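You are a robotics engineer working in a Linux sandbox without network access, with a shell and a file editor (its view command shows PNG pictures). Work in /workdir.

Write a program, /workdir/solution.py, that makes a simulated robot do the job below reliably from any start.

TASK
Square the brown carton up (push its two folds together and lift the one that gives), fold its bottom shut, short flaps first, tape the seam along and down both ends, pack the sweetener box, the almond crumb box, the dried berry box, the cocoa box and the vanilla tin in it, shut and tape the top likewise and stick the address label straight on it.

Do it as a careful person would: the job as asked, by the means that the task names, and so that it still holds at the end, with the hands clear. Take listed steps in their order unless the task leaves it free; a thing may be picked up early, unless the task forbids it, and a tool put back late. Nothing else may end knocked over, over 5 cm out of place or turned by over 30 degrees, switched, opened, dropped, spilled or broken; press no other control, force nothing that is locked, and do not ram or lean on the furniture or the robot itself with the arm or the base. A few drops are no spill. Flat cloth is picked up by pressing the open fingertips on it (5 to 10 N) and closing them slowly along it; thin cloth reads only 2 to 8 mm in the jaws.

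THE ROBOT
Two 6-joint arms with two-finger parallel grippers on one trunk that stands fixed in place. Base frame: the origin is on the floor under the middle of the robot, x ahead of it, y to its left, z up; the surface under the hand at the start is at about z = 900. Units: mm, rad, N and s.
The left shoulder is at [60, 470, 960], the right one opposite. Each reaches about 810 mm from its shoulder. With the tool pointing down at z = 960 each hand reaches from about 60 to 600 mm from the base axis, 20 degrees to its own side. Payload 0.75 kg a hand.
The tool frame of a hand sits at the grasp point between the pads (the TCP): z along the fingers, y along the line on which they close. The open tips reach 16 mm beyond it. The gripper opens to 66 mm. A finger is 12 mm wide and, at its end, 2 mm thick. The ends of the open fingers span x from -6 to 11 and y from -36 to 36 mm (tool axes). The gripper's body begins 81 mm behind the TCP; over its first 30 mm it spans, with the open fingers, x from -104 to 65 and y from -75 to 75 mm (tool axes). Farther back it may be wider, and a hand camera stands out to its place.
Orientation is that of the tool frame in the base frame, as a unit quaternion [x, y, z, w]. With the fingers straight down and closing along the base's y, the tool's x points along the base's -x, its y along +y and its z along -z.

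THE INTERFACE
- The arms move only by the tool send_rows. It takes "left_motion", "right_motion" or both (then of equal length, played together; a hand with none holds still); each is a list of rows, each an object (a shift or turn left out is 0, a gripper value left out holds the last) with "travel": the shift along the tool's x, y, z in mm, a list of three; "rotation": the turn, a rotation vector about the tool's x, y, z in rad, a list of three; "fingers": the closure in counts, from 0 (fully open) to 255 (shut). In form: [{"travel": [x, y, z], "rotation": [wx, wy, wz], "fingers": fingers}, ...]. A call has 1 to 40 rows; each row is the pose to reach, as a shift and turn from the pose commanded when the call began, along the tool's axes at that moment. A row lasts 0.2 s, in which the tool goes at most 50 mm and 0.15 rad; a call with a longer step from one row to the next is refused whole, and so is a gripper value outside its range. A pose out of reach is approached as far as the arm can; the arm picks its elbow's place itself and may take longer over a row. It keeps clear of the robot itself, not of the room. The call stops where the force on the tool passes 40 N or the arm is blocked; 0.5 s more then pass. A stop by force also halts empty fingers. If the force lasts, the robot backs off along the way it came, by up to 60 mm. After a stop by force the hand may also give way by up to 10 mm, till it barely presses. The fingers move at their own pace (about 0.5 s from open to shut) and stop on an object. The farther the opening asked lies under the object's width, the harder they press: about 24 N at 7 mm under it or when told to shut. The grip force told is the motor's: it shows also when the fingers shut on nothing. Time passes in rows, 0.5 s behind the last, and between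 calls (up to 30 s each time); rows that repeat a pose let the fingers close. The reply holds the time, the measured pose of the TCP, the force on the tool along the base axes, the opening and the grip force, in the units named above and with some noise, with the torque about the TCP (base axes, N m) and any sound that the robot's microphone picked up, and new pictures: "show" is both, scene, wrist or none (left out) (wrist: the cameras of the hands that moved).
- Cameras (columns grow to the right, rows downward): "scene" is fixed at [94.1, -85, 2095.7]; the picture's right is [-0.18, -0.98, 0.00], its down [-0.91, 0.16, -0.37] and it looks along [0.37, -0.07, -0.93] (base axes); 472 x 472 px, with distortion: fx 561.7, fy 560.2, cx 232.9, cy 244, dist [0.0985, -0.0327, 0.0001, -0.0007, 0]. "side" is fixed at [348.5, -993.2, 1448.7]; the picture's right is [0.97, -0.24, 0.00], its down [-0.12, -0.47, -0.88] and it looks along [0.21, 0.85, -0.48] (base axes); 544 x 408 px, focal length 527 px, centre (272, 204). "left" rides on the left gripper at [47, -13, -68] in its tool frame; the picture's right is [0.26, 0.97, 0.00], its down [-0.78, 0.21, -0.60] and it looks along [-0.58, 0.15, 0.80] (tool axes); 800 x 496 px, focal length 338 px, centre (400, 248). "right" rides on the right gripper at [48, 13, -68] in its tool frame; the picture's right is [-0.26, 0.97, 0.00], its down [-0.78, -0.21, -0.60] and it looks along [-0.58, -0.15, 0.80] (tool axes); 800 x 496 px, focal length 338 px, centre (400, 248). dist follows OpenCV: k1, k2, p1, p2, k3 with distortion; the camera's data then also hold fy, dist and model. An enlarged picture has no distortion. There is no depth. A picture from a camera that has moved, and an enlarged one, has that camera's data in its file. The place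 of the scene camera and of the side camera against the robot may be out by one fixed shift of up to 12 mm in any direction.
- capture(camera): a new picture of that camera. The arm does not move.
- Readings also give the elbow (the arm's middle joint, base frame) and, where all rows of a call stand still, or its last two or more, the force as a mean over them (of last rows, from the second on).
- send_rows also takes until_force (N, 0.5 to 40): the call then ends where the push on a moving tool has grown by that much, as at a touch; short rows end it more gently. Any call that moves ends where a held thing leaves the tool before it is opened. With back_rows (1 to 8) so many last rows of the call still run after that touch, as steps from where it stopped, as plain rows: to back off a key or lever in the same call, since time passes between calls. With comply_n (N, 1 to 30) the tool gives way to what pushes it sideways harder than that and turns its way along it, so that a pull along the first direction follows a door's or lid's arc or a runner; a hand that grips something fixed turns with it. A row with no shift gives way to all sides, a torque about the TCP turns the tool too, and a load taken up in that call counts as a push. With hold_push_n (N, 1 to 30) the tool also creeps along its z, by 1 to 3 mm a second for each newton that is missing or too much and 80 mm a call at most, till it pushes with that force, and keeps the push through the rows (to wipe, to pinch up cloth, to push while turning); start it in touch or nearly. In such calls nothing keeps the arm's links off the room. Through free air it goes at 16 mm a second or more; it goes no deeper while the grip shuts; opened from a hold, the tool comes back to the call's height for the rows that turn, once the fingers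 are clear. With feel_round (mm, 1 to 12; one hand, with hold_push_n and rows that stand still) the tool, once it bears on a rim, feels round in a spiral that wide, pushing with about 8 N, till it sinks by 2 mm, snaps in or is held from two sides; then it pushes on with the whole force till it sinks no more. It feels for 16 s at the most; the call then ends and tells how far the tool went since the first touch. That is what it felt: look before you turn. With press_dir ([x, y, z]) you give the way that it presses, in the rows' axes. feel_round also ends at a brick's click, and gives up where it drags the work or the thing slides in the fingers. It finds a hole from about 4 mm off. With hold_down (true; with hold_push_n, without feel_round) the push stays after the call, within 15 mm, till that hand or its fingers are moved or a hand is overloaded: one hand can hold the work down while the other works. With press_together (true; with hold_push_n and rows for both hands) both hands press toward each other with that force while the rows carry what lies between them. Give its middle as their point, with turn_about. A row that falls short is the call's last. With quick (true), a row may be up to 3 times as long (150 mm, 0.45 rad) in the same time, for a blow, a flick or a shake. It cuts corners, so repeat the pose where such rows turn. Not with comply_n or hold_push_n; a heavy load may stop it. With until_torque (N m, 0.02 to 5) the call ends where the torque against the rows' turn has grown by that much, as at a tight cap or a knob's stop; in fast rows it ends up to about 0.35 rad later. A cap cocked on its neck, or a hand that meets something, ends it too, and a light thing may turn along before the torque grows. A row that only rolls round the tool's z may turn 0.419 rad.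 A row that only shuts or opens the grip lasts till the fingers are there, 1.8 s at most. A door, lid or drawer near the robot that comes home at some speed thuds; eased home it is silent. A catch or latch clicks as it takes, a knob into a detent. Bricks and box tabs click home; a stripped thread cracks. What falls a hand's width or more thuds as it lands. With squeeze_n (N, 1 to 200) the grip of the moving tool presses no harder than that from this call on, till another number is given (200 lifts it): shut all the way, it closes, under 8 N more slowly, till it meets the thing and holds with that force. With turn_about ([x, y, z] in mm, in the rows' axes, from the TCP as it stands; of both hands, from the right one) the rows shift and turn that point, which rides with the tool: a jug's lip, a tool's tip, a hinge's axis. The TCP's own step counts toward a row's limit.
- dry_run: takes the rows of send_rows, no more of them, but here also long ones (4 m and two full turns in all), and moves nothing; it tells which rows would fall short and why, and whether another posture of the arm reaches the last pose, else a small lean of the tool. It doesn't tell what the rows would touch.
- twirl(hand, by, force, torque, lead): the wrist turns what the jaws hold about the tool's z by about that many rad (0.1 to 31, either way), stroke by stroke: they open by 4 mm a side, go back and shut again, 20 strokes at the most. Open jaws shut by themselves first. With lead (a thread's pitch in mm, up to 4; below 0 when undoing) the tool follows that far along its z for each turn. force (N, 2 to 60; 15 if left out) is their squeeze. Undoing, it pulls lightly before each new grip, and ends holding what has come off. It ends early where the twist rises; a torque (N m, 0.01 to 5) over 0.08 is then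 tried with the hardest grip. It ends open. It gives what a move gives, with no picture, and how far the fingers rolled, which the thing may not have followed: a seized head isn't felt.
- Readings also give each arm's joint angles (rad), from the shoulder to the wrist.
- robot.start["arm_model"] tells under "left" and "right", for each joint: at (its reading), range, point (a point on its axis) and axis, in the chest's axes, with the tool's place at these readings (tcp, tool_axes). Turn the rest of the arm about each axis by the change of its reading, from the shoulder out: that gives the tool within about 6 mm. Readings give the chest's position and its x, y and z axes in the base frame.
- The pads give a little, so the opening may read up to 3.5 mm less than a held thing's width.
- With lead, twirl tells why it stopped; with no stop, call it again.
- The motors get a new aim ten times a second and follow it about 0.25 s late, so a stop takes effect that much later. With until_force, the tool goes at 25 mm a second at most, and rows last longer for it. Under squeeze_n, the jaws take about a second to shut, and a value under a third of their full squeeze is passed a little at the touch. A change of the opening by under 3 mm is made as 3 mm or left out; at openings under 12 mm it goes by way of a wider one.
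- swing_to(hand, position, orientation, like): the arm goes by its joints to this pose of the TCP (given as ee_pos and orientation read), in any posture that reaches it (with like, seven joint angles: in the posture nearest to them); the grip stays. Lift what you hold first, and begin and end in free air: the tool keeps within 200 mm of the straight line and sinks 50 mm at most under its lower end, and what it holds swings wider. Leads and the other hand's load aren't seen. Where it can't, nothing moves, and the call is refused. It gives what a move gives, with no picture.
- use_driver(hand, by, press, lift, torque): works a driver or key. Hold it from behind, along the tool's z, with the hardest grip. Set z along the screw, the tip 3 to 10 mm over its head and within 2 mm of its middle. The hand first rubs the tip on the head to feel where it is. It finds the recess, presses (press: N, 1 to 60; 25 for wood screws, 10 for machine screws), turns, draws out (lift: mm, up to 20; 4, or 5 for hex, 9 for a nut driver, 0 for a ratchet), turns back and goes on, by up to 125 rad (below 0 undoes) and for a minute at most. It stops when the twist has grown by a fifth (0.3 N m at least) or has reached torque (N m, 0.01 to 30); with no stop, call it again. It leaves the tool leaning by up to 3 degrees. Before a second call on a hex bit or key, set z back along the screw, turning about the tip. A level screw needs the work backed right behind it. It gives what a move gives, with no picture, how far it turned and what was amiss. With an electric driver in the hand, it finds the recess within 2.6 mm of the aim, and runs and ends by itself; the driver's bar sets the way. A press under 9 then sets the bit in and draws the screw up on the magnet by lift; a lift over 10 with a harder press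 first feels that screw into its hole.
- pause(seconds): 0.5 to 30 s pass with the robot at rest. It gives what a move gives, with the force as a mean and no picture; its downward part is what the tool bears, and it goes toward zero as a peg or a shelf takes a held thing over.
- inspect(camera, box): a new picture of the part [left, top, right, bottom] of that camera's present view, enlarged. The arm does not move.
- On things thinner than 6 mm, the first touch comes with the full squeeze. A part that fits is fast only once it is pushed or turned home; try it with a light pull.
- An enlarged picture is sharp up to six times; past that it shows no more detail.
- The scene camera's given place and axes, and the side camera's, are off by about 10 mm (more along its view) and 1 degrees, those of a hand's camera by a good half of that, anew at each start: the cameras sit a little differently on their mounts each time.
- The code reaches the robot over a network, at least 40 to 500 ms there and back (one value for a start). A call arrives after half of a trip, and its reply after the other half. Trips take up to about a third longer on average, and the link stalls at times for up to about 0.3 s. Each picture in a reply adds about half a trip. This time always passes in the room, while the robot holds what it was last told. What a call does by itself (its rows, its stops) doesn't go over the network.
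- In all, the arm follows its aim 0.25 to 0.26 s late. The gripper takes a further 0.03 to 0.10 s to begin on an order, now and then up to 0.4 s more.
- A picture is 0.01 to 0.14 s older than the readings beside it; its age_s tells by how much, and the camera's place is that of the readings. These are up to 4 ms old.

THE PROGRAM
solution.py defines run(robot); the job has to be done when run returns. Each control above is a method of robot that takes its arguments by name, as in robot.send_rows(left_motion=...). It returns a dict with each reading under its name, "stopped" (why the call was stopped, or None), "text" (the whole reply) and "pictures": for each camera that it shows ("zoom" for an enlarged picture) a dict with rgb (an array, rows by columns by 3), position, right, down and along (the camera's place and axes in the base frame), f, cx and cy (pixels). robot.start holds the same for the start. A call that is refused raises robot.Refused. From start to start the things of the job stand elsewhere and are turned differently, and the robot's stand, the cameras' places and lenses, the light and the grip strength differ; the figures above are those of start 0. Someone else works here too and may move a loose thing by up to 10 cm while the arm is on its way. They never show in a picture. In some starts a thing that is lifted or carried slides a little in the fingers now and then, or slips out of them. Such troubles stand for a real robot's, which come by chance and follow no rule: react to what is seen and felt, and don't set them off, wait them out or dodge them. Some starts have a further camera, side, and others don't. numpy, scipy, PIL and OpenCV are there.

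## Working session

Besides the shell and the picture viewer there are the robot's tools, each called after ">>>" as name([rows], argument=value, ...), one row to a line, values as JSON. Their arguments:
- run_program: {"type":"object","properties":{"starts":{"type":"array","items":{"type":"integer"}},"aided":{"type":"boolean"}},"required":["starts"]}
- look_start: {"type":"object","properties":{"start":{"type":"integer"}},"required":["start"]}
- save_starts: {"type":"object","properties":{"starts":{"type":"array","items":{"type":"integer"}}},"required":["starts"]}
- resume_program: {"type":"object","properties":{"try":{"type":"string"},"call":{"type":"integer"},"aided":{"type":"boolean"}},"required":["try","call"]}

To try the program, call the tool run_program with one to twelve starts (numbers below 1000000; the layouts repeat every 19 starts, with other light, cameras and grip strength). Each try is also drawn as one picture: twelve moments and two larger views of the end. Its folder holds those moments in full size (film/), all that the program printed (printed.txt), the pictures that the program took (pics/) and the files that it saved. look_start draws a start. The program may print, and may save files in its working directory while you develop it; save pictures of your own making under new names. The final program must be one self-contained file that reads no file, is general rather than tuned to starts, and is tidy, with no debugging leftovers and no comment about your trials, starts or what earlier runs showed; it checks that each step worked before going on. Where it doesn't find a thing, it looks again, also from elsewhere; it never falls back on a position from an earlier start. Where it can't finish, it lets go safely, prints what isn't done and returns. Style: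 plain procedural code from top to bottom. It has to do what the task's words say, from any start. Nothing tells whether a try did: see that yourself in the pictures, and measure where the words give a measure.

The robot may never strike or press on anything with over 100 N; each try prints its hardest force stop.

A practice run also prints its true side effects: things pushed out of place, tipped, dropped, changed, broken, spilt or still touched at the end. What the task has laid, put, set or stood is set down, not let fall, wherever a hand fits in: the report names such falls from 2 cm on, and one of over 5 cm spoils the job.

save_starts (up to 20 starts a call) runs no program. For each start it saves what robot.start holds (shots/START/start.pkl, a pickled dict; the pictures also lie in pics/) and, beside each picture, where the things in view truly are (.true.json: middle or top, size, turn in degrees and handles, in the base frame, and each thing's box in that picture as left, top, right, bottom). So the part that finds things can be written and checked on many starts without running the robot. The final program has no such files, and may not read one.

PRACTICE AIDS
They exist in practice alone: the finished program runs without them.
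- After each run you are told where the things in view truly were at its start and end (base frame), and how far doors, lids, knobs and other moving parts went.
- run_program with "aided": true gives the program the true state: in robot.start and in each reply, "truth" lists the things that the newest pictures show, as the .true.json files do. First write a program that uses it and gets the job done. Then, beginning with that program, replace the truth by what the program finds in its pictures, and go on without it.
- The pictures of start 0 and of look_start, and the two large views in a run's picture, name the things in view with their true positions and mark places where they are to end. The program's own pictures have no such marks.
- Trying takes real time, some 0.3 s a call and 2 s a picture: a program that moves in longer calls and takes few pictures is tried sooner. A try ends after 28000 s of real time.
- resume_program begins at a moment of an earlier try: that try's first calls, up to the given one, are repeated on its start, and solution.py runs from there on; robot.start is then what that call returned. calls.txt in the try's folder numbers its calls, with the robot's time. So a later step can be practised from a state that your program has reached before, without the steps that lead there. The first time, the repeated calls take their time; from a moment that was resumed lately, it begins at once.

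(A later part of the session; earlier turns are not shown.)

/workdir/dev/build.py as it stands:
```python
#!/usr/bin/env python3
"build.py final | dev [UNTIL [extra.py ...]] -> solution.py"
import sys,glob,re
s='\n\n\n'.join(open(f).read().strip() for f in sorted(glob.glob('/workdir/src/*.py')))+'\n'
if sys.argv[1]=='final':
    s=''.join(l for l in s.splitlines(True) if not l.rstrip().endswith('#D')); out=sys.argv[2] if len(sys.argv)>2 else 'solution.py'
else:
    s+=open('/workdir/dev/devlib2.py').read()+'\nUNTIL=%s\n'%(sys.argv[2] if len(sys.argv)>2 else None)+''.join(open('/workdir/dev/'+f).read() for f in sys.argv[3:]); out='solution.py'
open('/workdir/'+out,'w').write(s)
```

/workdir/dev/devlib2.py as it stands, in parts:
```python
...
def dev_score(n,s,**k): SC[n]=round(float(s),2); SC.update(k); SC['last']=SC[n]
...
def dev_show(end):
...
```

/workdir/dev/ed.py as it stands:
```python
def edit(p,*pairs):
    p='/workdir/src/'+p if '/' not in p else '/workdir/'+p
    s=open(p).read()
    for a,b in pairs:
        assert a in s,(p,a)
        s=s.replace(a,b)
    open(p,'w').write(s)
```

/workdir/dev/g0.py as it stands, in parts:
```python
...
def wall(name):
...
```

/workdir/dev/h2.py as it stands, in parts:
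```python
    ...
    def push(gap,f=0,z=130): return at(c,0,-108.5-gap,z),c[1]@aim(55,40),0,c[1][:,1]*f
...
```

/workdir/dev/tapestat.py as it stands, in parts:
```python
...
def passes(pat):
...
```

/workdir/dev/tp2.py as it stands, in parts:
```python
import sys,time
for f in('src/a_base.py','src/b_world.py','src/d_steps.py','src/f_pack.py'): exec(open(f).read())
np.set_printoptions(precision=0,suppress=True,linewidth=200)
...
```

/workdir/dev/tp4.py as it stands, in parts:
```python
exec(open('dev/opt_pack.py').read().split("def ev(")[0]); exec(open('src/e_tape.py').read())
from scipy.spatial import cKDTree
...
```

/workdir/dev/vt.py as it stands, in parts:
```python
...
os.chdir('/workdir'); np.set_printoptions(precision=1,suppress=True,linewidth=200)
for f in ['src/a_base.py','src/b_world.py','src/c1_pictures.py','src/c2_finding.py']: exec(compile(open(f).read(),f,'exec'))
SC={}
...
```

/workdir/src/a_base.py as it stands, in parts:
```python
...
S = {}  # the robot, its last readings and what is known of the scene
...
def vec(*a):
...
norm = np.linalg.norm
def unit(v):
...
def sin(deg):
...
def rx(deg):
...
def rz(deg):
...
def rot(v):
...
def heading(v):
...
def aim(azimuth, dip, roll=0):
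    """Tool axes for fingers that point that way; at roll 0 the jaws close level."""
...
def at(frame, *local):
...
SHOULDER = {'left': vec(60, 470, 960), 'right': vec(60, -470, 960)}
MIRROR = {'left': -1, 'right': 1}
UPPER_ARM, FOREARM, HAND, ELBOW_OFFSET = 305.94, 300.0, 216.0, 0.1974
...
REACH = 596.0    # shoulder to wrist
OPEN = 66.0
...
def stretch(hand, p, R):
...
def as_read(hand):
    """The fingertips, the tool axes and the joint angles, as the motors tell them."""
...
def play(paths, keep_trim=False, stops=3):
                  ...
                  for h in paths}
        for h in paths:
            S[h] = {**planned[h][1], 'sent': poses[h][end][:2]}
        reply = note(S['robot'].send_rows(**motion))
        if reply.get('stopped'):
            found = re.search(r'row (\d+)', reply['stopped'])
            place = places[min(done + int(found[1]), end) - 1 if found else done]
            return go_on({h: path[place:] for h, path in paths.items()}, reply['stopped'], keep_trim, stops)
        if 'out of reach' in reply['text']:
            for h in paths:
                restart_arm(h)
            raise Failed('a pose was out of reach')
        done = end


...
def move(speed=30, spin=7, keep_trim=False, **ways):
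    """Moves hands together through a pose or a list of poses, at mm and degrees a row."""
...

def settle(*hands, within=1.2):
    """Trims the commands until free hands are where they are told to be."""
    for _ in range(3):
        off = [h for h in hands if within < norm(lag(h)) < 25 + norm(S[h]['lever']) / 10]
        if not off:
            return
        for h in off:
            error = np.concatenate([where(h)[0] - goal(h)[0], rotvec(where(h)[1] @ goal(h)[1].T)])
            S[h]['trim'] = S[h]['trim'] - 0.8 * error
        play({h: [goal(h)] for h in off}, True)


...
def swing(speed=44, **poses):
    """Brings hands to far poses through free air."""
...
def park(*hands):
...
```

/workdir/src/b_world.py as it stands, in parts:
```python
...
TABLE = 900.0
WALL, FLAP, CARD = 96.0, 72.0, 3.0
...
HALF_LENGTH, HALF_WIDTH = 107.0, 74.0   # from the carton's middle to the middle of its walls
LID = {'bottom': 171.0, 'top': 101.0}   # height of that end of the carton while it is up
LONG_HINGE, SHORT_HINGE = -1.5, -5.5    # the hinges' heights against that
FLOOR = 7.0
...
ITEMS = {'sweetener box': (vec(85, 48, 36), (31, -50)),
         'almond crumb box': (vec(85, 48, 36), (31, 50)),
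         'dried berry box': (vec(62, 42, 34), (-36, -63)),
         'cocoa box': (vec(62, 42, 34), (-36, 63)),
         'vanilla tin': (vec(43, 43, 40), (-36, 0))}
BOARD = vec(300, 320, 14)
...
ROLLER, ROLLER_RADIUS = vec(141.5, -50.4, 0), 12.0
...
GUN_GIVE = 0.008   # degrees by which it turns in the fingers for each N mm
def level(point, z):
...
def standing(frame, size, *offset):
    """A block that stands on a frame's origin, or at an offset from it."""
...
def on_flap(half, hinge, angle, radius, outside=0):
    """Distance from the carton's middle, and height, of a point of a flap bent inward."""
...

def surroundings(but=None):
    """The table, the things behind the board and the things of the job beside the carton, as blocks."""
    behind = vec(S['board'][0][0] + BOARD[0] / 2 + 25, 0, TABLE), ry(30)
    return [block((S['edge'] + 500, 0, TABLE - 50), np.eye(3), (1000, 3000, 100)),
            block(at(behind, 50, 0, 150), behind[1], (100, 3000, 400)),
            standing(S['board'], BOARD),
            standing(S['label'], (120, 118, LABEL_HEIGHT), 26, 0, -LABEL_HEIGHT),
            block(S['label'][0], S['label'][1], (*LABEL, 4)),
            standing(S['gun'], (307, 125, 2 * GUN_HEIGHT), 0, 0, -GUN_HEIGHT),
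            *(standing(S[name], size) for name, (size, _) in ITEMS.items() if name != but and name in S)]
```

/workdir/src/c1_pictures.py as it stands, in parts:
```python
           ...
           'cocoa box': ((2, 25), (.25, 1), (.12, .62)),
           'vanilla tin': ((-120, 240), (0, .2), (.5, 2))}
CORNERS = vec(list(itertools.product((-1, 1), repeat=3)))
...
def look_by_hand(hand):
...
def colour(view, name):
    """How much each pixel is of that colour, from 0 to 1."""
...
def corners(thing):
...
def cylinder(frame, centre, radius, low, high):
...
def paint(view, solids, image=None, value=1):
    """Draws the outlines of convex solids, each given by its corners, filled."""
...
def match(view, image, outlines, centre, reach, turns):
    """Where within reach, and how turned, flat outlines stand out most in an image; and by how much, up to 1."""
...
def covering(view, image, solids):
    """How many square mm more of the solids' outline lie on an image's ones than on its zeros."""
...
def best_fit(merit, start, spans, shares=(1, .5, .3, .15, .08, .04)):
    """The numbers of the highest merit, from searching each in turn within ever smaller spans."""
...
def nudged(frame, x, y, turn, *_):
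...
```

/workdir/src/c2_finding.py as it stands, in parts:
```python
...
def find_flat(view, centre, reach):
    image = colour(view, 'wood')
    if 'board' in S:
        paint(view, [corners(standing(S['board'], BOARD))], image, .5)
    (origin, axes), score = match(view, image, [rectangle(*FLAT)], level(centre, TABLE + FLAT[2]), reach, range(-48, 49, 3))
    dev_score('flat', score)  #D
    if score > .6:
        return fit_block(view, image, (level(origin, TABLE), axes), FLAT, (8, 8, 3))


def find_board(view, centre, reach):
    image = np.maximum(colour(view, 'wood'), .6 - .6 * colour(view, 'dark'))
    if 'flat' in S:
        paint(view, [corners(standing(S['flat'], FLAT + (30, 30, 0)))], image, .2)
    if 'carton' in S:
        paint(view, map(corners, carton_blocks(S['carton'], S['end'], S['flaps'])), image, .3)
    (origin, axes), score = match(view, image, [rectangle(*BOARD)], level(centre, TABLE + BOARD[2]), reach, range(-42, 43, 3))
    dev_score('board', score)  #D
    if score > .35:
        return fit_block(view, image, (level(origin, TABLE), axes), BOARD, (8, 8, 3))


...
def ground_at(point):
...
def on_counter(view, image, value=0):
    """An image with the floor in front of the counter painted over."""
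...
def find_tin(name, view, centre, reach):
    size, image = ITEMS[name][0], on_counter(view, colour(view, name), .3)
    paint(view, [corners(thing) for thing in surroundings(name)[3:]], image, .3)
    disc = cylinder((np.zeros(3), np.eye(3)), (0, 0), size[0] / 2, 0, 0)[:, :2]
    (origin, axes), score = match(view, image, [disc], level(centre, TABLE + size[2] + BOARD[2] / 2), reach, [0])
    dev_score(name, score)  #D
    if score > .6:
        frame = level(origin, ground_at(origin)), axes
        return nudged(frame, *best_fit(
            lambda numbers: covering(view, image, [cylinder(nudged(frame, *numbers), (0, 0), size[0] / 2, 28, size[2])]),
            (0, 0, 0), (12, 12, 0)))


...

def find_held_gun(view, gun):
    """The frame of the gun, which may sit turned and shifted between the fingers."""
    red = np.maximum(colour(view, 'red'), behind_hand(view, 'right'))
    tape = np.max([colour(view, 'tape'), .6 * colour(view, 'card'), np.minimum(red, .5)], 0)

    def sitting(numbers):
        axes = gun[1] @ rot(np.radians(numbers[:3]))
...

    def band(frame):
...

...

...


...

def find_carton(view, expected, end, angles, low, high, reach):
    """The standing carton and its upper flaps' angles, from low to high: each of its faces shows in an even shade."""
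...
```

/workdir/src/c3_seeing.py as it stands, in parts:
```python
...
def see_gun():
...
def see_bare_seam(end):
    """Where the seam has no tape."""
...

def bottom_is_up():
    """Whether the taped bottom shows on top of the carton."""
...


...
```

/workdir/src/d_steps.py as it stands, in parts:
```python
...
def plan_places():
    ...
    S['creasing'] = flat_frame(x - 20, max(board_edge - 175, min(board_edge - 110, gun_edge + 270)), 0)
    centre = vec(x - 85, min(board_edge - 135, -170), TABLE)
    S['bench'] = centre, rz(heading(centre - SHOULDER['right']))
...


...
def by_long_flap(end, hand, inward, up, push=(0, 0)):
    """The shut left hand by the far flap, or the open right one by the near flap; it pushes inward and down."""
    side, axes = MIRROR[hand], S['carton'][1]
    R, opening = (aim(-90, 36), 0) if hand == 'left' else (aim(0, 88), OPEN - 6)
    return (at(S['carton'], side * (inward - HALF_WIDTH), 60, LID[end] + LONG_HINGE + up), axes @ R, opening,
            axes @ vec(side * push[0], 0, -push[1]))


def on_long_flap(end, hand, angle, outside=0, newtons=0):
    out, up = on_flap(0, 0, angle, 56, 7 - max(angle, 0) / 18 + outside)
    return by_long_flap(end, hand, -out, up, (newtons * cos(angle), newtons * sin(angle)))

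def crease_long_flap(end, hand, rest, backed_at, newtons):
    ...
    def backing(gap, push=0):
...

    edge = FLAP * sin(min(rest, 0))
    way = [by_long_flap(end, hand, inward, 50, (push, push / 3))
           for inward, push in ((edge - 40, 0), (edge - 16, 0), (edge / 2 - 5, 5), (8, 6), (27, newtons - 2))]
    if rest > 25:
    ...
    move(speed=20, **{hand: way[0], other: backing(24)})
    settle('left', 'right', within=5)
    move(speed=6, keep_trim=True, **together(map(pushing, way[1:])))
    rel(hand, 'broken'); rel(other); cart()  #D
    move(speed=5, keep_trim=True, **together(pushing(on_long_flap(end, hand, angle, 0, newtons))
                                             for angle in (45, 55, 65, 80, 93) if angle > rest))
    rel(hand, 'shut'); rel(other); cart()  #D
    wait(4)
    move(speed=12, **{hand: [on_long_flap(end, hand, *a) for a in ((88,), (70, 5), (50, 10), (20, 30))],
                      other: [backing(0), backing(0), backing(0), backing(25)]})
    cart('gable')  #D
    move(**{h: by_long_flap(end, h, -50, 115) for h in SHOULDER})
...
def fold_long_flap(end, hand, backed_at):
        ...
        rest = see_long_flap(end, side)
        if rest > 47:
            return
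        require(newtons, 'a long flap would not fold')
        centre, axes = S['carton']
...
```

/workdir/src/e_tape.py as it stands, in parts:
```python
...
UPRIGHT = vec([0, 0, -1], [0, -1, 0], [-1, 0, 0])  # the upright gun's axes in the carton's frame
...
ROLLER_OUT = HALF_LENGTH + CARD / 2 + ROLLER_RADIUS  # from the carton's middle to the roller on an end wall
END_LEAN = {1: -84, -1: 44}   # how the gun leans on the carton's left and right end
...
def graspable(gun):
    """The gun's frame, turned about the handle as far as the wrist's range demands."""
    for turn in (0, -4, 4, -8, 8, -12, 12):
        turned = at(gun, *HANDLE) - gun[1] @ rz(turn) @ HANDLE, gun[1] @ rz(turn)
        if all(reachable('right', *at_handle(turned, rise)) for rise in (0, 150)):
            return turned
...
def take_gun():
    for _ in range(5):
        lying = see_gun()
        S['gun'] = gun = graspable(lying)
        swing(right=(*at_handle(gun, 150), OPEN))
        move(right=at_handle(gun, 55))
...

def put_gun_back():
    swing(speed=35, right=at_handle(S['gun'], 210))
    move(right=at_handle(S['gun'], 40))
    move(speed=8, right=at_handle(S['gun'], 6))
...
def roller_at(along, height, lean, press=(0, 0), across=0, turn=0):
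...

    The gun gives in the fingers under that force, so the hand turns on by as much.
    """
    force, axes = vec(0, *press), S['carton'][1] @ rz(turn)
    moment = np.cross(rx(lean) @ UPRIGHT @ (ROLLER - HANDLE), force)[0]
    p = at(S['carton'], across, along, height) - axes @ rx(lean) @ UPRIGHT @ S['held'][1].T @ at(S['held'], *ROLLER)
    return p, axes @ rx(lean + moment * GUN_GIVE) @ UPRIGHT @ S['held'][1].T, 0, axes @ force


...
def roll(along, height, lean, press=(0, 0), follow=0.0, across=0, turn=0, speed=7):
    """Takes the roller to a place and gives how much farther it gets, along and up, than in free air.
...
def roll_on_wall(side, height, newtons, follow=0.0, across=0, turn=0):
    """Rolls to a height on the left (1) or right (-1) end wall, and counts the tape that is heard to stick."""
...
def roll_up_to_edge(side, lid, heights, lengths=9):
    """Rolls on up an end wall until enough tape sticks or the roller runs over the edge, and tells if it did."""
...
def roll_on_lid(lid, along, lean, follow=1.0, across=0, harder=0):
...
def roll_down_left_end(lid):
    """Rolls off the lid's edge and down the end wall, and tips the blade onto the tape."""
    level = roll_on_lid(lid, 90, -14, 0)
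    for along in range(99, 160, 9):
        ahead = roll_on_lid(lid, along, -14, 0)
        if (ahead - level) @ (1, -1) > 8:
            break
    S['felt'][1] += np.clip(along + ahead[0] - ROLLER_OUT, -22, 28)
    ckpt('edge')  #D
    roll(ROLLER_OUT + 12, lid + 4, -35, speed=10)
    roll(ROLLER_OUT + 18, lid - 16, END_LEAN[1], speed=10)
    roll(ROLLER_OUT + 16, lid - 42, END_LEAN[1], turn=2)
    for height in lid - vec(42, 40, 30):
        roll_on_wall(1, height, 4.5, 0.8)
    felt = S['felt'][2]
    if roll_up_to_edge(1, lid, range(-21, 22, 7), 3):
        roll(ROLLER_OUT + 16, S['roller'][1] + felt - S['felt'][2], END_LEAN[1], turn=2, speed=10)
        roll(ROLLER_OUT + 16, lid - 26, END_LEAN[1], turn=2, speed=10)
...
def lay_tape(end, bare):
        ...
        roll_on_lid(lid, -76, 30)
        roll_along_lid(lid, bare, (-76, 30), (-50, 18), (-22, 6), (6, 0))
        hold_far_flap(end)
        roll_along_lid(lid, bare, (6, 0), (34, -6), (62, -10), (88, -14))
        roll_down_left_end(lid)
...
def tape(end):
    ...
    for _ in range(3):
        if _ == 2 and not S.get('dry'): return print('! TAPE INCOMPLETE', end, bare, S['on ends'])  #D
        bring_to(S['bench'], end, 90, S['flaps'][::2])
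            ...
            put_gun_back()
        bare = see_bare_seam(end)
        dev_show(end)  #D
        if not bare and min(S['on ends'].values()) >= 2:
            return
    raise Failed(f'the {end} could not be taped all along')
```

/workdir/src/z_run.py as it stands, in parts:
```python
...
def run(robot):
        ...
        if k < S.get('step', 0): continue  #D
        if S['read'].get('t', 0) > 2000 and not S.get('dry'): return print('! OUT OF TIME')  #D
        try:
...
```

```bash
cd /workdir; cat > dev/edge1.py <<'EOF'
import sys; sys.path.insert(0,'dev')
from tapestat import *
for p in passes(sys.argv[1]):
    lid=171 if p['end']=='bottom' else 101
    st=[s for s in p['steps'] if s['cmd'][0]>30 and s['cmd'][2]>-20 and s['true']]
    print(p['run'],p['end'][0],' '.join('%d>%d,%d(%d,%d f%d)%s'%(s['cmd'][0],s['true'][1],s['true'][2]-lid,s['lag'][1],s['lag'][2],s['felt'][2],s['h']) for s in st[:7]))
EOF
python3 dev/edge1.py 090; python3 dev/tapestat.py 090 L | cut -c1-250
```

```text
38 b 34>55,12(0,-4 f-9)r 62>84,12(-1,-4 f-8)r 88>117,5(5,-11 f-7)r 90>124,-9(9,-19 f-12) 99>127,-1(2,-12 f-12) 108>136,-2(2,-11 f-12) 117>145,-2(2,-12 f-12)
38 b 34>52,12(-2,-5 f-9)rr 62>84,13(-4,-4 f-8)r 88>122,2(6,-15 f-6)r 90>122,-10(6,-17 f-15) 99>125,-14(0,-21 f-15) 108>133,-13(0,-19 f-15) 117>144,-11(0,-18 f-15)
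38 t 34>52,11(-4,5 f-4)r 62>72,11(-5,3 f-1)r 88>95,11(-8,3 f0)r 90>95,11(-8,2 f1) 99>117,3(4,-6 f1)
41 b 34>44,19(-6,0 f-6)r 62>75,19(-5,-2 f-2)r 88>100,20(-4,-1 f-1)r 90>102,20(-4,-3 f0) 99>120,12(2,-9 f0)
41 b 34>46,20(-4,-2 f-3)r 62>74,21(-1,-2 f-2)r 88>103,21(0,-2 f-1)r 90>103,20(-2,-3 f0) 99>118,16(2,-8 f0)
41 t 34>58,12(-3,-7 f-14)r 62>87,11(-2,-7 f-13)r 88>119,3(2,-14 f-12)r 90>121,-4(4,-14 f-18) 99>126,-4(0,-15 f-18) 108>135,-3(0,-14 f-18) 117>145,-2(-1,-13 f-18)
42 b 34>45,12(-4,-5 f-7)r 62>74,12(-4,-4 f-7)r 88>105,12(-3,-4 f-7)r 90>103,12(-5,-5 f-6) 99>118,4(1,-13 f-6)
42 t 34>43,12(-2,3 f-9)r 62>70,11(-3,3 f-8)r 88>93,11(-5,3 f-8)r 90>97,11(-5,3 f-7) 99>112,6(2,-2 f-7)
43 b 34>52,12(-3,-1 f-5)r 62>80,12(-3,-1 f-5)r 88>114,10(2,-3 f-4)r 90>116,8(2,-3 f-5) 99>120,6(0,-5 f-5) 108>131,7(0,-4 f-5) 117>140,7(0,-4 f-5)
44 b 34>58,13(-1,-2 f-13)r 62>82,12(-4,-2 f-12)r 88>111,10(2,-4 f-11)r 90>118,5(6,-8 f-12) 99>121,2(2,-10 f-12) 108>133,2(3,-10 f-12) 117>140,0(2,-12 f-12)
44 b 34>55,13(0,-6 f-4)r 62>85,13(-1,-7 f-3)r 88>119,6(5,-12 f-2)r 90>122,2(6,-11 f-7) 99>129,1(4,-12 f-7) 108>136,1(4,-12 f-7) 117>147,-4(6,-17 f-7)
44 t 34>34,11(-4,-2 f-3)r 62>60,11(-5,-2 f-4)r 88>87,10(-4,-2 f-4)r 90>86,10(-6,-1 f-4) 99>94,10(-7,-1 f-4)r 108>103,10(-6,-1 f-4) 117>122,-3(2,-14 f-4)
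46 b 34>51,11(-4,4 f-10)r 62>80,12(-4,4 f-9)r 88>113,6(3,-1 f-8)r 90>119,0(7,-3 f-12) 99>124,-2(1,-5 f-12) 108>133,-1(2,-4 f-12) 117>140,0(0,-4 f-12)
46 b 34>59,11(-3,6 f-12)r 62>88,11(-3,5 f-11)r 88>120,1(2,-4 f-9) 90>121,-8(2,-6 f-18) 99>127,-7(0,-4 f-18) 108>137,-7(0,-5 f-18) 117>146,-7(-1,-5 f-18)
48 b 34>37,13(-2,1 f-1)r 62>69,12(0,0 f-1)r 88>95,13(-3,2 f-2)r 90>95,13(-3,1 f-1) 99>104,13(-2,1 f-1) 108>119,3(3,-6 f-1)
48 b 34>56,13(-1,-3 f-12)r 62>86,13(-2,-3 f-10)r 88>119,5(5,-11 f-9)r 90>124,-5(8,-14 f-15) 99>124,-2(1,-11 f-15) 108>135,-2(1,-11 f-15) 117>143,-2(1,-11 f-15)
50 b 34>49,12(0,3 f-7)r 62>77,12(-3,3 f-7)r 88>101,12(-4,3 f-6)r 90>101,12(-6,2 f-6) 99>118,3(3,-7 f-6)
51 b 34>53,13(-4,-4 f-6)r 62>81,12(-4,-4 f-6)r 88>119,3(6,-12 f-6)r 90>122,-10(7,-18 f-14) 99>125,-7(2,-15 f-14) 108>134,-8(1,-15 f-14) 117>144,-8(1,-15 f-14)
51 b 34>45,13(-6,-4 f-6)r 62>75,12(-5,-4 f-6)r 88>102,12(-4,-4 f-6)r 90>104,12(-5,-4 f-6) 99>118,5(0,-11 f-6)
38 b  -70/6/2S -67/6/2 -56/6/2 -48/5/2 -72/7/3 -87/6/3 -98/7/4 -102/13/3 -90/13/3 -74/14/4 -64/2/-5 -80/1/-5 -93/5/-4 -104/14/-2 -89/15/-1 -75/14/-1 -71/8/3 -81/11/4 -96/9/4 -95/6/-7
38 b  -66/12/2 -68/4/0 -61/1/-1 -54/-1/-2 -72/-3/-3 -92/-6/-3 -108/-6/-2 -109/-3/0 -99/-4/0 -86/-5/0 -74/-8/-6 -89/-6/-6 -105/-10/-8 -113/0/-5 -105/5/-3 -91/3/-3 -86/-1/0 -101/0/1 -110/-1/1 -104/-3/-9
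38 t  -53/3/-1Sr -47/4/-1Sr -42/4/-1r -39/6/-1 -46/6/-1r -57/6/-1Sr -57/9/-3r
41 b  -45/-13/-3 -43/-12/-3 -31/-15/-3 -23/-15/-3 -16/-14/-3 -8/-13/-3 -4/-15/-3 3/-14/-3 16/-15/-4 21/-14/-5 -27/-10/-3r -36/-9/-4r -50/-8/-4 -55/-3/-6 -41/-2/-5 -27/-3/-5r -48/-9/-10r
41 b  -50/-15/-6 -47/-12/-8 -36/-14/-9 -31/-17/-9 -41/-14/-9 -53/-12/-10 -53/-13/-11 -51/-13/-10S
41 t  -70/4/3 -72/-1/1 -65/-1/1 -54/-2/1 -81/2/1 -90/2/2 -90/-1/2r -90/1/6 -87/1/6 -78/1/6r -72/-9/-2 -83/-8/-2r -92/-8/-2 -91/-6/0
42 b  -52/2/-2r -46/1/-2 -40/1/-2r -28/1/-2 -24/1/-2 -17/0/-2r -27/3/-1r -41/1/-2 -54/2/-2r -56/0/-3 -55/0/-3 -55/0/-2S
42 t  -54/0/2Sr -41/-2/1Sr -35/-4/0 -31/-2/0 -24/-2/0r -28/-2/0 -41/-2/0 -55/-1/0 -56/-1/0Sr
43 b  -50/10/1 -50/6/0 -43/3/-1 -37/5/0 -28/3/-1 -19/1/-1 -14/3/-1 -6/7/0 1/8/1 9/10/1 -36/3/0 -52/4/-1 -67/1/-1 -69/6/4 -59/9/5 -44/9/5Sr -39/-1/-3r -54/0/-3r -66/-1/-3 -69/1/-1
44 b  -53/18/5 -53/16/4 -45/12/3 -34/9/3 -59/4/0 -79/1/0 -94/2/0 -94/2/4 -84/2/4 -68/2/4 -62/-2/-2 -77/-5/-3 -96/-4/-3 -100/4/-2S -90/5/-1 -76/5/-1 -78/-2/4 -87/0/5 -98/-3/3 -96/-4/-8
44 b  -60/8/2 -57/6/1 -46/8/2 -40/10/2 -33/5/1 -65/6/2 -79/6/3 -98/8/4 -100/12/8S -88/9/7 -74/10/8 -67/1/0 -83/0/0 -98/-2/-1 -108/8/0 -94/9/0 -80/8/-1 -76/3/5 -86/3/5 -101/3/5 -92/-5/-8
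44 t  -45/-2/1r -46/-2/1 -39/-3/1r -28/-5/0 -24/-4/0 -16/-4/0r -29/-2/1r -41/-2/1 -53/-2/1rSr -61/0/0r
46 b  -57/3/-1 -52/1/-2 -44/0/-2 -36/-1/-2 -67/-1/-2 -81/3/-2 -94/3/0 -96/2/1 -85/4/0 -70/4/0 -65/-5/-7 -77/-6/-7 -92/-5/-7 -99/6/-6 -84/9/-6 -70/8/-6 -69/1/1 -77/1/0 -92/0/0 -92/-1/-9
46 b  -69/-4/-1 -67/-2/0 -57/-2/0 -47/-5/0 -78/-3/0 -91/-2/0 -105/-2/0 -107/0/1 -92/3/1 -78/0/0 -75/-8/-7 -89/-8/-7 -101/-6/-8 -109/2/-7 -100/3/-6 -87/1/-6 -85/-6/1 -98/-7/0 -110/-5/1 -105/-5/-9
48 b  -53/-3/0r -44/-5/-1 -42/-2/-1 -34/3/0r -24/4/1 -17/5/1r -28/1/0 -43/-1/-1r -58/-3/-1 -57/3/-1
48 b  -77/-4/0 -74/-3/0 -65/-3/0 -60/-2/1 -74/-5/1 -89/-6/2 -81/-7/1
50 b  -55/-6/2 -46/-9/1r -37/-10/0 -31/-9/0r -23/-10/0 -17/-9/0r -29/-6/1 -42/-6/1r -56/-7/1 -58/-8/-1 -57/-5/0 -56/-8/0S
51 b  -60/-6/-1 -60/-5/-1 -49/-4/0 -40/-3/0 -32/-4/0 -64/2/0 -74/2/-1 -91/4/0 -93/3/3 -80/4/4 -70/4/4 -65/-5/-3 -78/-4/-3 -93/-4/-3 -101/6/-3S -93/6/-2 -76/5/-2 -76/0/1 -87/-3/0 -99/2/-2 -95/0/-12
51 b  -46/3/-2r -45/4/-2 -35/2/-2r -25/3/-2 -19/3/-2r -26/4/-2 -40/3/-2 -53/5/-2r -54/2/-4 -54/1/-4 -53/2/-3S
```

```bash
cd /workdir; cp -r src src_bak_0200; rm -rf src_bak_2340; cat > /tmp/e1.py <<'EOF'
exec(open('dev/ed.py').read())
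edit('a_base.py',
("""        if 'out of reach' in reply['text']:
            for h in paths:
""","""        if 'out of reach' in reply['text'] and any(norm(as_read(h)[0] - poses[h][end][0]) > 45 for h in paths):
            for h in paths:
"""),
("""def settle(*hands, within=1.2):
    \"\"\"Trims the commands until free hands are where they are told to be.\"\"\"
    for _ in range(3):
""","""def settle(*hands, within=1.2, rounds=3):
    \"\"\"Trims the commands until free hands are where they are told to be.\"\"\"
    for _ in range(rounds):
"""))
edit('d_steps.py',
("centre = vec(x - 85, min(board_edge - 135, -170), TABLE)","centre = vec(x - 85, min(board_edge - 135, -195), TABLE)"),
("""    R, opening = (aim(-90, 36), 0) if hand == 'left' else (aim(0, 88), OPEN - 6)
    return (at(S['carton'], side * (inward - HALF_WIDTH), 60, LID[end] + LONG_HINGE + up), axes @ R, opening,
            axes @ vec(side * push[0], 0, -push[1]))
""","""    R, opening, along, half_thickness = (aim(-90, 36), 0, 78, 10) if hand == 'left' else (aim(0, 88), OPEN - 6, 60, 0)
    point = at(S['carton'], side * (inward - half_thickness - HALF_WIDTH), along, LID[end] + LONG_HINGE + up)
    return point, axes @ R, opening, axes @ vec(side * push[0], 0, -push[1])
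"""),
("""    out, up = on_flap(0, 0, angle, 56, 7 - max(angle, 0) / 18 + outside)
""","""    out, up = on_flap(0, 0, angle, 56, outside + (1 if hand == 'left' else 7 - max(angle, 0) / 18))
"""),
("""    edge = FLAP * sin(min(rest, 0))
    way = [by_long_flap(end, hand, inward, 50, (push, push / 3))
""","""    edge, (height, shut) = FLAP * sin(min(rest, 0)), (55, 99) if hand == 'left' else (50, 93)
    way = [by_long_flap(end, hand, inward, height, (push, push / 3))
"""),
("    settle('left', 'right', within=5)\n","    settle('left', 'right', within=5, rounds=1)\n"),
("for angle in (45, 55, 65, 80, 93) if angle > rest))","for angle in (45, 55, 65, 80, shut) if angle > rest))"),
("""    move(speed=12, **{hand: [on_long_flap(end, hand, *a) for a in ((88,), (70, 5), (50, 10), (20, 30))],
                      other: [backing(0), backing(0), backing(0), backing(25)]})
""","""    away = [on_long_flap(end, hand, *a) for a in ((88,), (70, 5), (50, 10), (20, 30))]
    if hand == 'left':
        away[1:] = [by_long_flap(end, hand, *a) for a in ((48, 40), (40, 80), (0, 95))]
    move(speed=12, **{hand: away, other: [backing(0), backing(0), backing(0), backing(25)]})
"""),
("""        if rest > 47:
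            return
""","""        if rest > (47 if newtons else 40):
            return
"""))
edit('c1_pictures.py',
("""           'vanilla tin': ((-120, 240), (0, .2), (.5, 2))}""","""           'vanilla tin': ((-120, 240), (0, .2), (.5, 2)),
           'tumbled tin': ((-120, 240), (0, .3), (.3, 2))}"""))
edit('c2_finding.py',
("""    size, image = ITEMS[name][0], on_counter(view, colour(view, name), .3)
    paint(view, [corners(thing) for thing in surroundings(name)[3:]], image, .3)
    disc = cylinder((np.zeros(3), np.eye(3)), (0, 0), size[0] / 2, 0, 0)[:, :2]
    (origin, axes), score = match(view, image, [disc], level(centre, TABLE + size[2] + BOARD[2] / 2), reach, [0])
    dev_score(name, score)  #D
    if score > .6:
        frame = level(origin, ground_at(origin)), axes
        return nudged(frame, *best_fit(
            lambda numbers: covering(view, image, [cylinder(nudged(frame, *numbers), (0, 0), size[0] / 2, 28, size[2])]),
            (0, 0, 0), (12, 12, 0)))
""","""    size, others = ITEMS[name][0], surroundings(name)[3:] + packed_boxes()
    disc = cylinder((np.zeros(3), np.eye(3)), (0, 0), size[0] / 2, 0, 0)[:, :2]

    def merit(numbers):
        return covering(view, image, [cylinder(nudged(frame, *numbers), (0, 0), size[0] / 2, low, size[2])])

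    for shade, low in ((name, 28), ('tumbled tin', 0)):
        image = paint(view, map(corners, others), on_counter(view, colour(view, shade), .3), .3)
        (origin, axes), score = match(view, image, [disc], level(centre, TABLE + size[2] + BOARD[2] / 2), reach, [0])
        dev_score(name, score)  #D
        if score > .6:
            frame = level(origin, ground_at(origin)), axes
            return nudged(frame, *best_fit(merit, (0, 0, 0), (12, 12, 0)))
"""),
("""    if score > .35:
        return sitting(numbers)
""","""    if score > .35:
        return sitting(numbers - OUTLINE_SHIFT)
"""),
("""def find_held_gun(view, gun):
""","""OUTLINE_SHIFT = vec(0, 0, 3.5, 4.3, 0)   # by how much the gun's outline seems turned and shifted, seen from above


def find_held_gun(view, gun):
"""),
("""    if score > .6:
        return nudged(frame, *numbers)
""","""    if score > .45:
        return nudged(frame, *numbers)
"""),
("""def find_carton(view, expected""","""def tape_on_end(view, carton, end, side):
    \"\"\"Whether tape runs down an end wall from its upper edge: its colour is deeper than the card's beside it.\"\"\"
    def depth(across, below):
        patch = standing(carton, (14, 1, 6), across, side * (HALF_LENGTH + CARD / 2), LID[end] - below)
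        return cv2.mean(view['hsv'][1], paint(view, [corners(patch)]))[0]

    print('   end', side, vec([100 * (depth(0, below) - (depth(-50, below) + depth(50, below)) / 2) for below in range(3, 70, 6)]).astype(int))  #D
    return all(abs(depth(0, below) - (depth(-50, below) + depth(50, below)) / 2) > .1 for below in (15, 33))


def find_carton(view, expected"""))
edit('b_world.py',
("""def surroundings(but=None):""","""def packed_boxes():
    return [standing(S['carton'], size[[1, 0, 2]] + (12, 12, 0), *place, FLOOR)
            for name, (size, place) in ITEMS.items() if name not in S and 'carton' in S]


def surroundings(but=None):"""))
edit('c3_seeing.py',
("""def bottom_is_up():""","""def see_taped_ends(end):
    \"\"\"Whether the hands' cameras show tape down the left (1) and the right (-1) end wall.\"\"\"
    def facing(hand, azimuth):
        point = vec(0, -MIRROR[hand] * HALF_LENGTH, LID[end] + 35) - 100 * rz(azimuth)[:, 0]
        return at(S['carton'], *point), S['carton'][1] @ aim(azimuth, 45), OPEN

    swing(left=facing('left', -90), right=facing('right', 62))
    taped = {-MIRROR[hand]: tape_on_end(look_by_hand(hand), S['carton'], end, -MIRROR[hand]) for hand in SHOULDER}
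    park('left', 'right')
    return taped


def bottom_is_up():"""))
edit('e_tape.py',
("""    for turn in (0, -4, 4, -8, 8, -12, 12):""","""    for turn in (0, -4, 4, -8, 8, -12, 12, -16, 16):"""),
("for rise in (0, 150)):","for rise in (0, 150, 210)):"),
("""        lying = see_gun()
        S['gun'] = gun = graspable(lying)
""","""        last, lying = S['gun'], see_gun()
        moved = norm(lying[0] - last[0]) > 38 or abs(heading(lying[1][:, 0]) - heading(last[1][:, 0])) > 14
        S['gun'] = gun = graspable(lying)
        if moved or "gun's place" not in S:
            S["gun's place"] = gun
"""),
("""def put_gun_back():
""","""def put_gun_back():
    S['gun'] = S["gun's place"]
"""),
("""    p = at(S['carton'], across, along, height) - axes @ rx(lean) @ UPRIGHT @ S['held'][1].T @ at(S['held'], *ROLLER)
    return p, axes @ rx(lean + moment * GUN_GIVE) @ UPRIGHT @ S['held'][1].T, 0, axes @ force
""","""    roller, R = at(S['carton'], across, along, height), axes @ rx(lean + moment * GUN_GIVE) @ UPRIGHT @ S['held'][1].T
    arm = -axes @ rx(lean) @ UPRIGHT @ S['held'][1].T @ at(S['held'], *ROLLER)
    while stretch('right', roller + arm, R) > REACH - 2:
        nearer = rot(.005 * unit(np.cross(arm - HAND * R[:, 2], SHOULDER['right'] - roller)))
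        arm, R = nearer @ arm, nearer @ R
    return roller + arm, R, 0, axes @ force
"""),
("""    The gun gives in the fingers under that force, so the hand turns on by as much.
""","""    The gun gives in the fingers under that force, so the hand turns on by as much.
    Where the arm is too short, the gun leans about the roller.
"""),
("""    level = roll_on_lid(lid, 90, -14, 0)
    for along in range(99, 160, 9):
        ahead = roll_on_lid(lid, along, -14, 0)
        if (ahead - level) @ (1, -1) > 8:
            break
    S['felt'][1] += np.clip(along + ahead[0] - ROLLER_OUT, -22, 28)
""","""    on_lid = roll_on_lid(lid, 84, -14, 0)
    for along in range(98, 145, 9):
        ahead = roll_on_lid(lid, along, -14, 0)
        if (ahead - on_lid) @ (1, -1) > 5.5:
            S['felt'][1] += np.clip(along + ahead[0] + 3 - ROLLER_OUT, -18, 22)
            break
"""),
("""    roll(ROLLER_OUT + 16, lid - 42, END_LEAN[1], turn=2)
    for height in lid - vec(42, 40, 30):
        roll_on_wall(1, height, 4.5, 0.8)
    felt = S['felt'][2]
    if roll_up_to_edge(1, lid, range(-21, 22, 7), 3):
""","""    roll(ROLLER_OUT + 16, lid - 38, END_LEAN[1], turn=2)
    for height in lid - vec(38, 37, 35, 27):
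        roll_on_wall(1, height, 4.5, 0.8)
    felt = S['felt'][2]
    if roll_up_to_edge(1, lid, range(-19, 24, 7), 2):
"""),
("(6, 0), (34, -6), (62, -10), (88, -14))","(6, 0), (32, -6), (56, -10), (78, -14))"),
("""        bare = see_bare_seam(end)
        dev_show(end)  #D
        if not bare and min(S['on ends'].values()) >= 2:
            return
""","""        bare, ends = see_bare_seam(end), see_taped_ends(end)
        dev_show(end)  #D
        if not bare and all(ends.values()):
            return
        S['on ends'] = {side: 3 * taped for side, taped in ends.items()}
"""),
("print('! TAPE INCOMPLETE', end, bare, S['on ends'])","print('! TAPE INCOMPLETE', end, bare, ends)"))
edit('z_run.py',("> 2000 and","> 2400 and"))
EOF
python3 /tmp/e1.py; sed -n 80,200p dev/dry.py
```

```text
        for h in('left','right'): S['error'][h]=g.normal(0,1,9)*G['ARM_DOUBT']
        made.append((len(si),len(to)))
    G.update(find=find,look=lambda *a:{},look_by_hand=lambda *a:{},fit_errors=fit,find_counter_edge=lambda *a:330 if c[0]>590 else 280,find_fingertips=lambda *a:0,pixels=lambda *a:0,
        find_gun=lambda *a:0,find_item_ahead=lambda *a:0,bottom_is_up=lambda:False,find_held_gun=lambda v,g:g,find_held_label=lambda v,g:g,dev_found=lambda *a:0,dev_show=lambda *a:0,rel=lambda *a:0)
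    G['SC'].update({'held label':1,'numbers':0})
    for f in('rep','cart','tell','snap','ckpt'): G[f]=lambda *a,**k: None
    G['require']=lambda *a: None
    def low(hand,most,step=7):
        G['move'](**{hand:G['shifted'](hand,-G['UP']*most*.4)}); return G['goal'](hand)[0][2]
    G['lower_until_stopped']=low; roll0=G['roll']
    def dry_roll(a,h,l,*r,**k):
        roll0(a,h,l,*r,**k); S['heard']+=['rip']+['snap']*(l==-30); lid=171 if S.get('step',0)<5 else 101
        return np.array([10.,0]) if (l==44 and h>lid+9) or (l==-14 and a>108) else np.zeros(2)
    G['roll']=dry_roll
    G['see_bare_seam']=lambda e:(S.update({'on ends':{1:3,-1:3}}),[])[1]
    if 'dry_patch' in G: G['dry_patch'](G)
    S['dry']=True; out=io.StringIO(); msg='ok'
    try:
        with contextlib.redirect_stdout(out): G['run'](R())
    except Exception as e:
        tb=[f for f in traceback.extract_tb(e.__traceback__) if f.filename=='solution.py' and f.name not in('play','move','commands','<dictcomp>','run')]
        msg='FAIL '+repr(e)[:150]+''.join('\n     '+f.name+': '+L[f.lineno-1].strip()[:110] for f in tb[-2:])+''.join('\n   '+l for l in out.getvalue().split('\n') if 'REACH' in l)
    if V: print(out.getvalue())
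    print(s,made[-1:],f"{S['calls']} calls {clock[0]:.0f}s",msg,' '.join(f'{a[:14]}/{b}={d:.0f}' if 'lean' not in b else f'{a[:14]}/{b}={(30-d)/10:.0f}' for (a,b),d in worst.items() if (ALL or a not in OLD) and d<(4 if 'table' in b else 22 if 'Gleft' in b else 10) and 'lean' not in b or (ALL or a not in OLD) and 'lean' in b and d<-40))
```

```bash
cd /workdir; cat > /tmp/e2.py <<'EOF'
exec(open('dev/ed.py').read())
edit('e_tape.py',
("(-76, 30), (-50, 18), (-22, 6), (6, 0))","(-76, 30), (-47, 18), (-17, 6), (13, 0))"),
("(6, 0), (32, -6), (56, -10), (78, -14))","(13, 0), (37, -6), (61, -10), (84, -14))"),
("""    on_lid = roll_on_lid(lid, 84, -14, 0)
    for along in range(98, 145, 9):""","""    on_lid = roll_on_lid(lid, 87, -14, 0)
    for along in range(98, 145, 9):"""))
EOF
python3 /tmp/e2.py; sed -i "s/find_gun=lambda \*a:0,/find_gun=lambda *a:0,tape_on_end=lambda *a:True,/" dev/dry.py; python3 dev/build.py dev; (SEED=1 python3 dev/dry.py 0 1 2 3 6 8 > /tmp/d1.txt &  SEED=2 python3 dev/dry.py 4 5 7 10 11 12 > /tmp/d2.txt; wait); cat /tmp/d1.txt /tmp/d2.txt | cut -c1-420
```

```text
0 [(16, 2)] 534 calls 1768s ok touch_spot/lboard=-3 lift_off/lboard=1 touch_spot/rtable=4 crease_short_f/rlean=8 hold_far_flap/llean=8 roll/Gleft40=17 roll/Gleft60=9 roll/Gleft80=10 roll/Gleft100=18 roll/Gleft120=18 roll/Gleft140=19 withdraw_gun/Gleft120=20 splay_long_fla/llean=15 pick/lalmon=8 relay/llean=11 pick/rlean=10 peel_label/lfeeder=7
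1 [(16, 2)] 515 calls 1717s ok touch_spot/lboard=-3 lift_off/arms=6 lift_off/lboard=1 touch_spot/rtable=4 roll/Gleft40=17 roll/Gleft60=10 roll/Gleft80=10 roll/Gleft100=19 roll/Gleft120=21 roll/Gleft140=20 withdraw_gun/Gleft120=21 splay_long_fla/llean=15 pick/llean=8 pick/lalmon=8 relay/llean=12 pick/rlean=10 peel_label/lfeeder=7
2 [(16, 2)] 520 calls 1726s ok touch_spot/lboard=-3 lift_off/lboard=1 touch_spot/rtable=4 roll/Gleft40=17 roll/Gleft60=10 roll/Gleft80=10 roll/Gleft100=19 roll/Gleft120=21 roll/Gleft140=20 withdraw_gun/Gleft120=21 splay_long_fla/llean=15 pick/llean=8 pick/lalmon=8 relay/llean=12 pick/rlean=10 peel_label/lfeeder=7
3 [(16, 2)] 534 calls 1770s ok touch_spot/lboard=-3 lift_off/lboard=1 touch_spot/rtable=4 crease_short_f/rlean=8 hold_far_flap/llean=8 roll/Gleft40=17 roll/Gleft60=9 roll/Gleft80=10 roll/Gleft100=18 roll/Gleft120=18 roll/Gleft140=19 withdraw_gun/Gleft120=20 splay_long_fla/llean=15 pick/lalmon=8 relay/llean=11 pick/rlean=10 peel_label/lfeeder=7
6 [(16, 2)] 541 calls 1787s ok touch_spot/lboard=-3 lift_off/lboard=1 touch_spot/rtable=4 stand_bottom_u/rlean=7 roll/Gleft40=17 roll/Gleft60=10 roll/Gleft80=11 roll/Gleft100=20 roll/Gleft120=21 roll/Gleft140=22 withdraw_gun/Gleft120=21 relay/llean=10 pick/rlean=8 peel_label/lfeeder=7
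8 [(16, 2)] 509 calls 1684s ok touch_spot/lboard=-3 touch_spot/llabel=10 lift_off/lboard=1 touch_spot/rtable=4 crease_long_fl/llean=9 hold_far_flap/llean=10 roll/Gleft40=16 roll/Gleft60=9 roll/Gleft80=10 roll/Gleft100=18 roll/Gleft120=15 roll/Gleft140=18 withdraw_gun/Gleft120=20 splay_long_fla/llean=19 pick/rlean=10 peel_label/lfeeder=7
4 [(16, 2)] 533 calls 1765s ok touch_spot/lboard=-3 lift_off/lboard=1 touch_spot/rtable=4 crease_short_f/rlean=8 hold_far_flap/llean=8 roll/Gleft40=17 roll/Gleft60=9 roll/Gleft80=10 roll/Gleft100=18 roll/Gleft120=18 roll/Gleft140=19 withdraw_gun/Gleft120=20 splay_long_fla/llean=15 pick/lalmon=8 relay/llean=11 pick/rlean=10 peel_label/lfeeder=7
5 [(16, 2)] 518 calls 1719s ok touch_spot/lboard=-3 lift_off/lboard=1 touch_spot/rtable=4 roll/Gleft40=17 roll/Gleft60=10 roll/Gleft80=10 roll/Gleft100=19 roll/Gleft120=21 roll/Gleft140=20 withdraw_gun/Gleft120=21 splay_long_fla/llean=15 pick/llean=8 pick/lalmon=8 relay/llean=12 pick/rlean=10 peel_label/lfeeder=7
7 [(16, 2)] 532 calls 1762s ok touch_spot/lboard=-3 lift_off/lboard=1 touch_spot/rtable=4 roll/Gleft40=17 roll/Gleft60=10 roll/Gleft80=10 roll/Gleft100=19 roll/Gleft120=21 roll/Gleft140=20 withdraw_gun/Gleft120=21 splay_long_fla/llean=15 pick/llean=8 pick/lalmon=8 relay/llean=12 pick/rlean=10 peel_label/lfeeder=7
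10 [(16, 2)] 528 calls 1755s ok touch_spot/lboard=-3 lift_off/lboard=1 touch_spot/rtable=4 stand_bottom_u/rlean=7 roll/Gleft40=17 roll/Gleft60=10 roll/Gleft80=11 roll/Gleft100=20 roll/Gleft120=21 roll/Gleft140=22 withdraw_gun/Gleft120=21 pick/llean=8 peel_label/lfeeder=7
11 [(16, 2)] 532 calls 1755s ok touch_spot/lboard=-3 lift_off/lboard=1 touch_spot/rtable=4 stand_bottom_u/rlean=7 roll/Gleft40=17 roll/Gleft60=10 roll/Gleft80=11 roll/Gleft100=20 roll/Gleft120=21 roll/Gleft140=22 withdraw_gun/Gleft120=21 pick/llean=8 peel_label/lfeeder=7
12 [(16, 2)] 535 calls 1775s ok touch_spot/lboard=-3 lift_off/lboard=1 touch_spot/rtable=4 stand_bottom_u/rlean=7 roll/Gleft40=17 roll/Gleft60=10 roll/Gleft80=11 roll/Gleft100=20 roll/Gleft120=21 roll/Gleft140=22 withdraw_gun/Gleft120=21 pick/llean=8 peel_label/lfeeder=7
```

```bash
cd /workdir; python3 dev/build.py dev 3; grep -n '^UNTIL' solution.py
```

```text
2577:UNTIL=3
```

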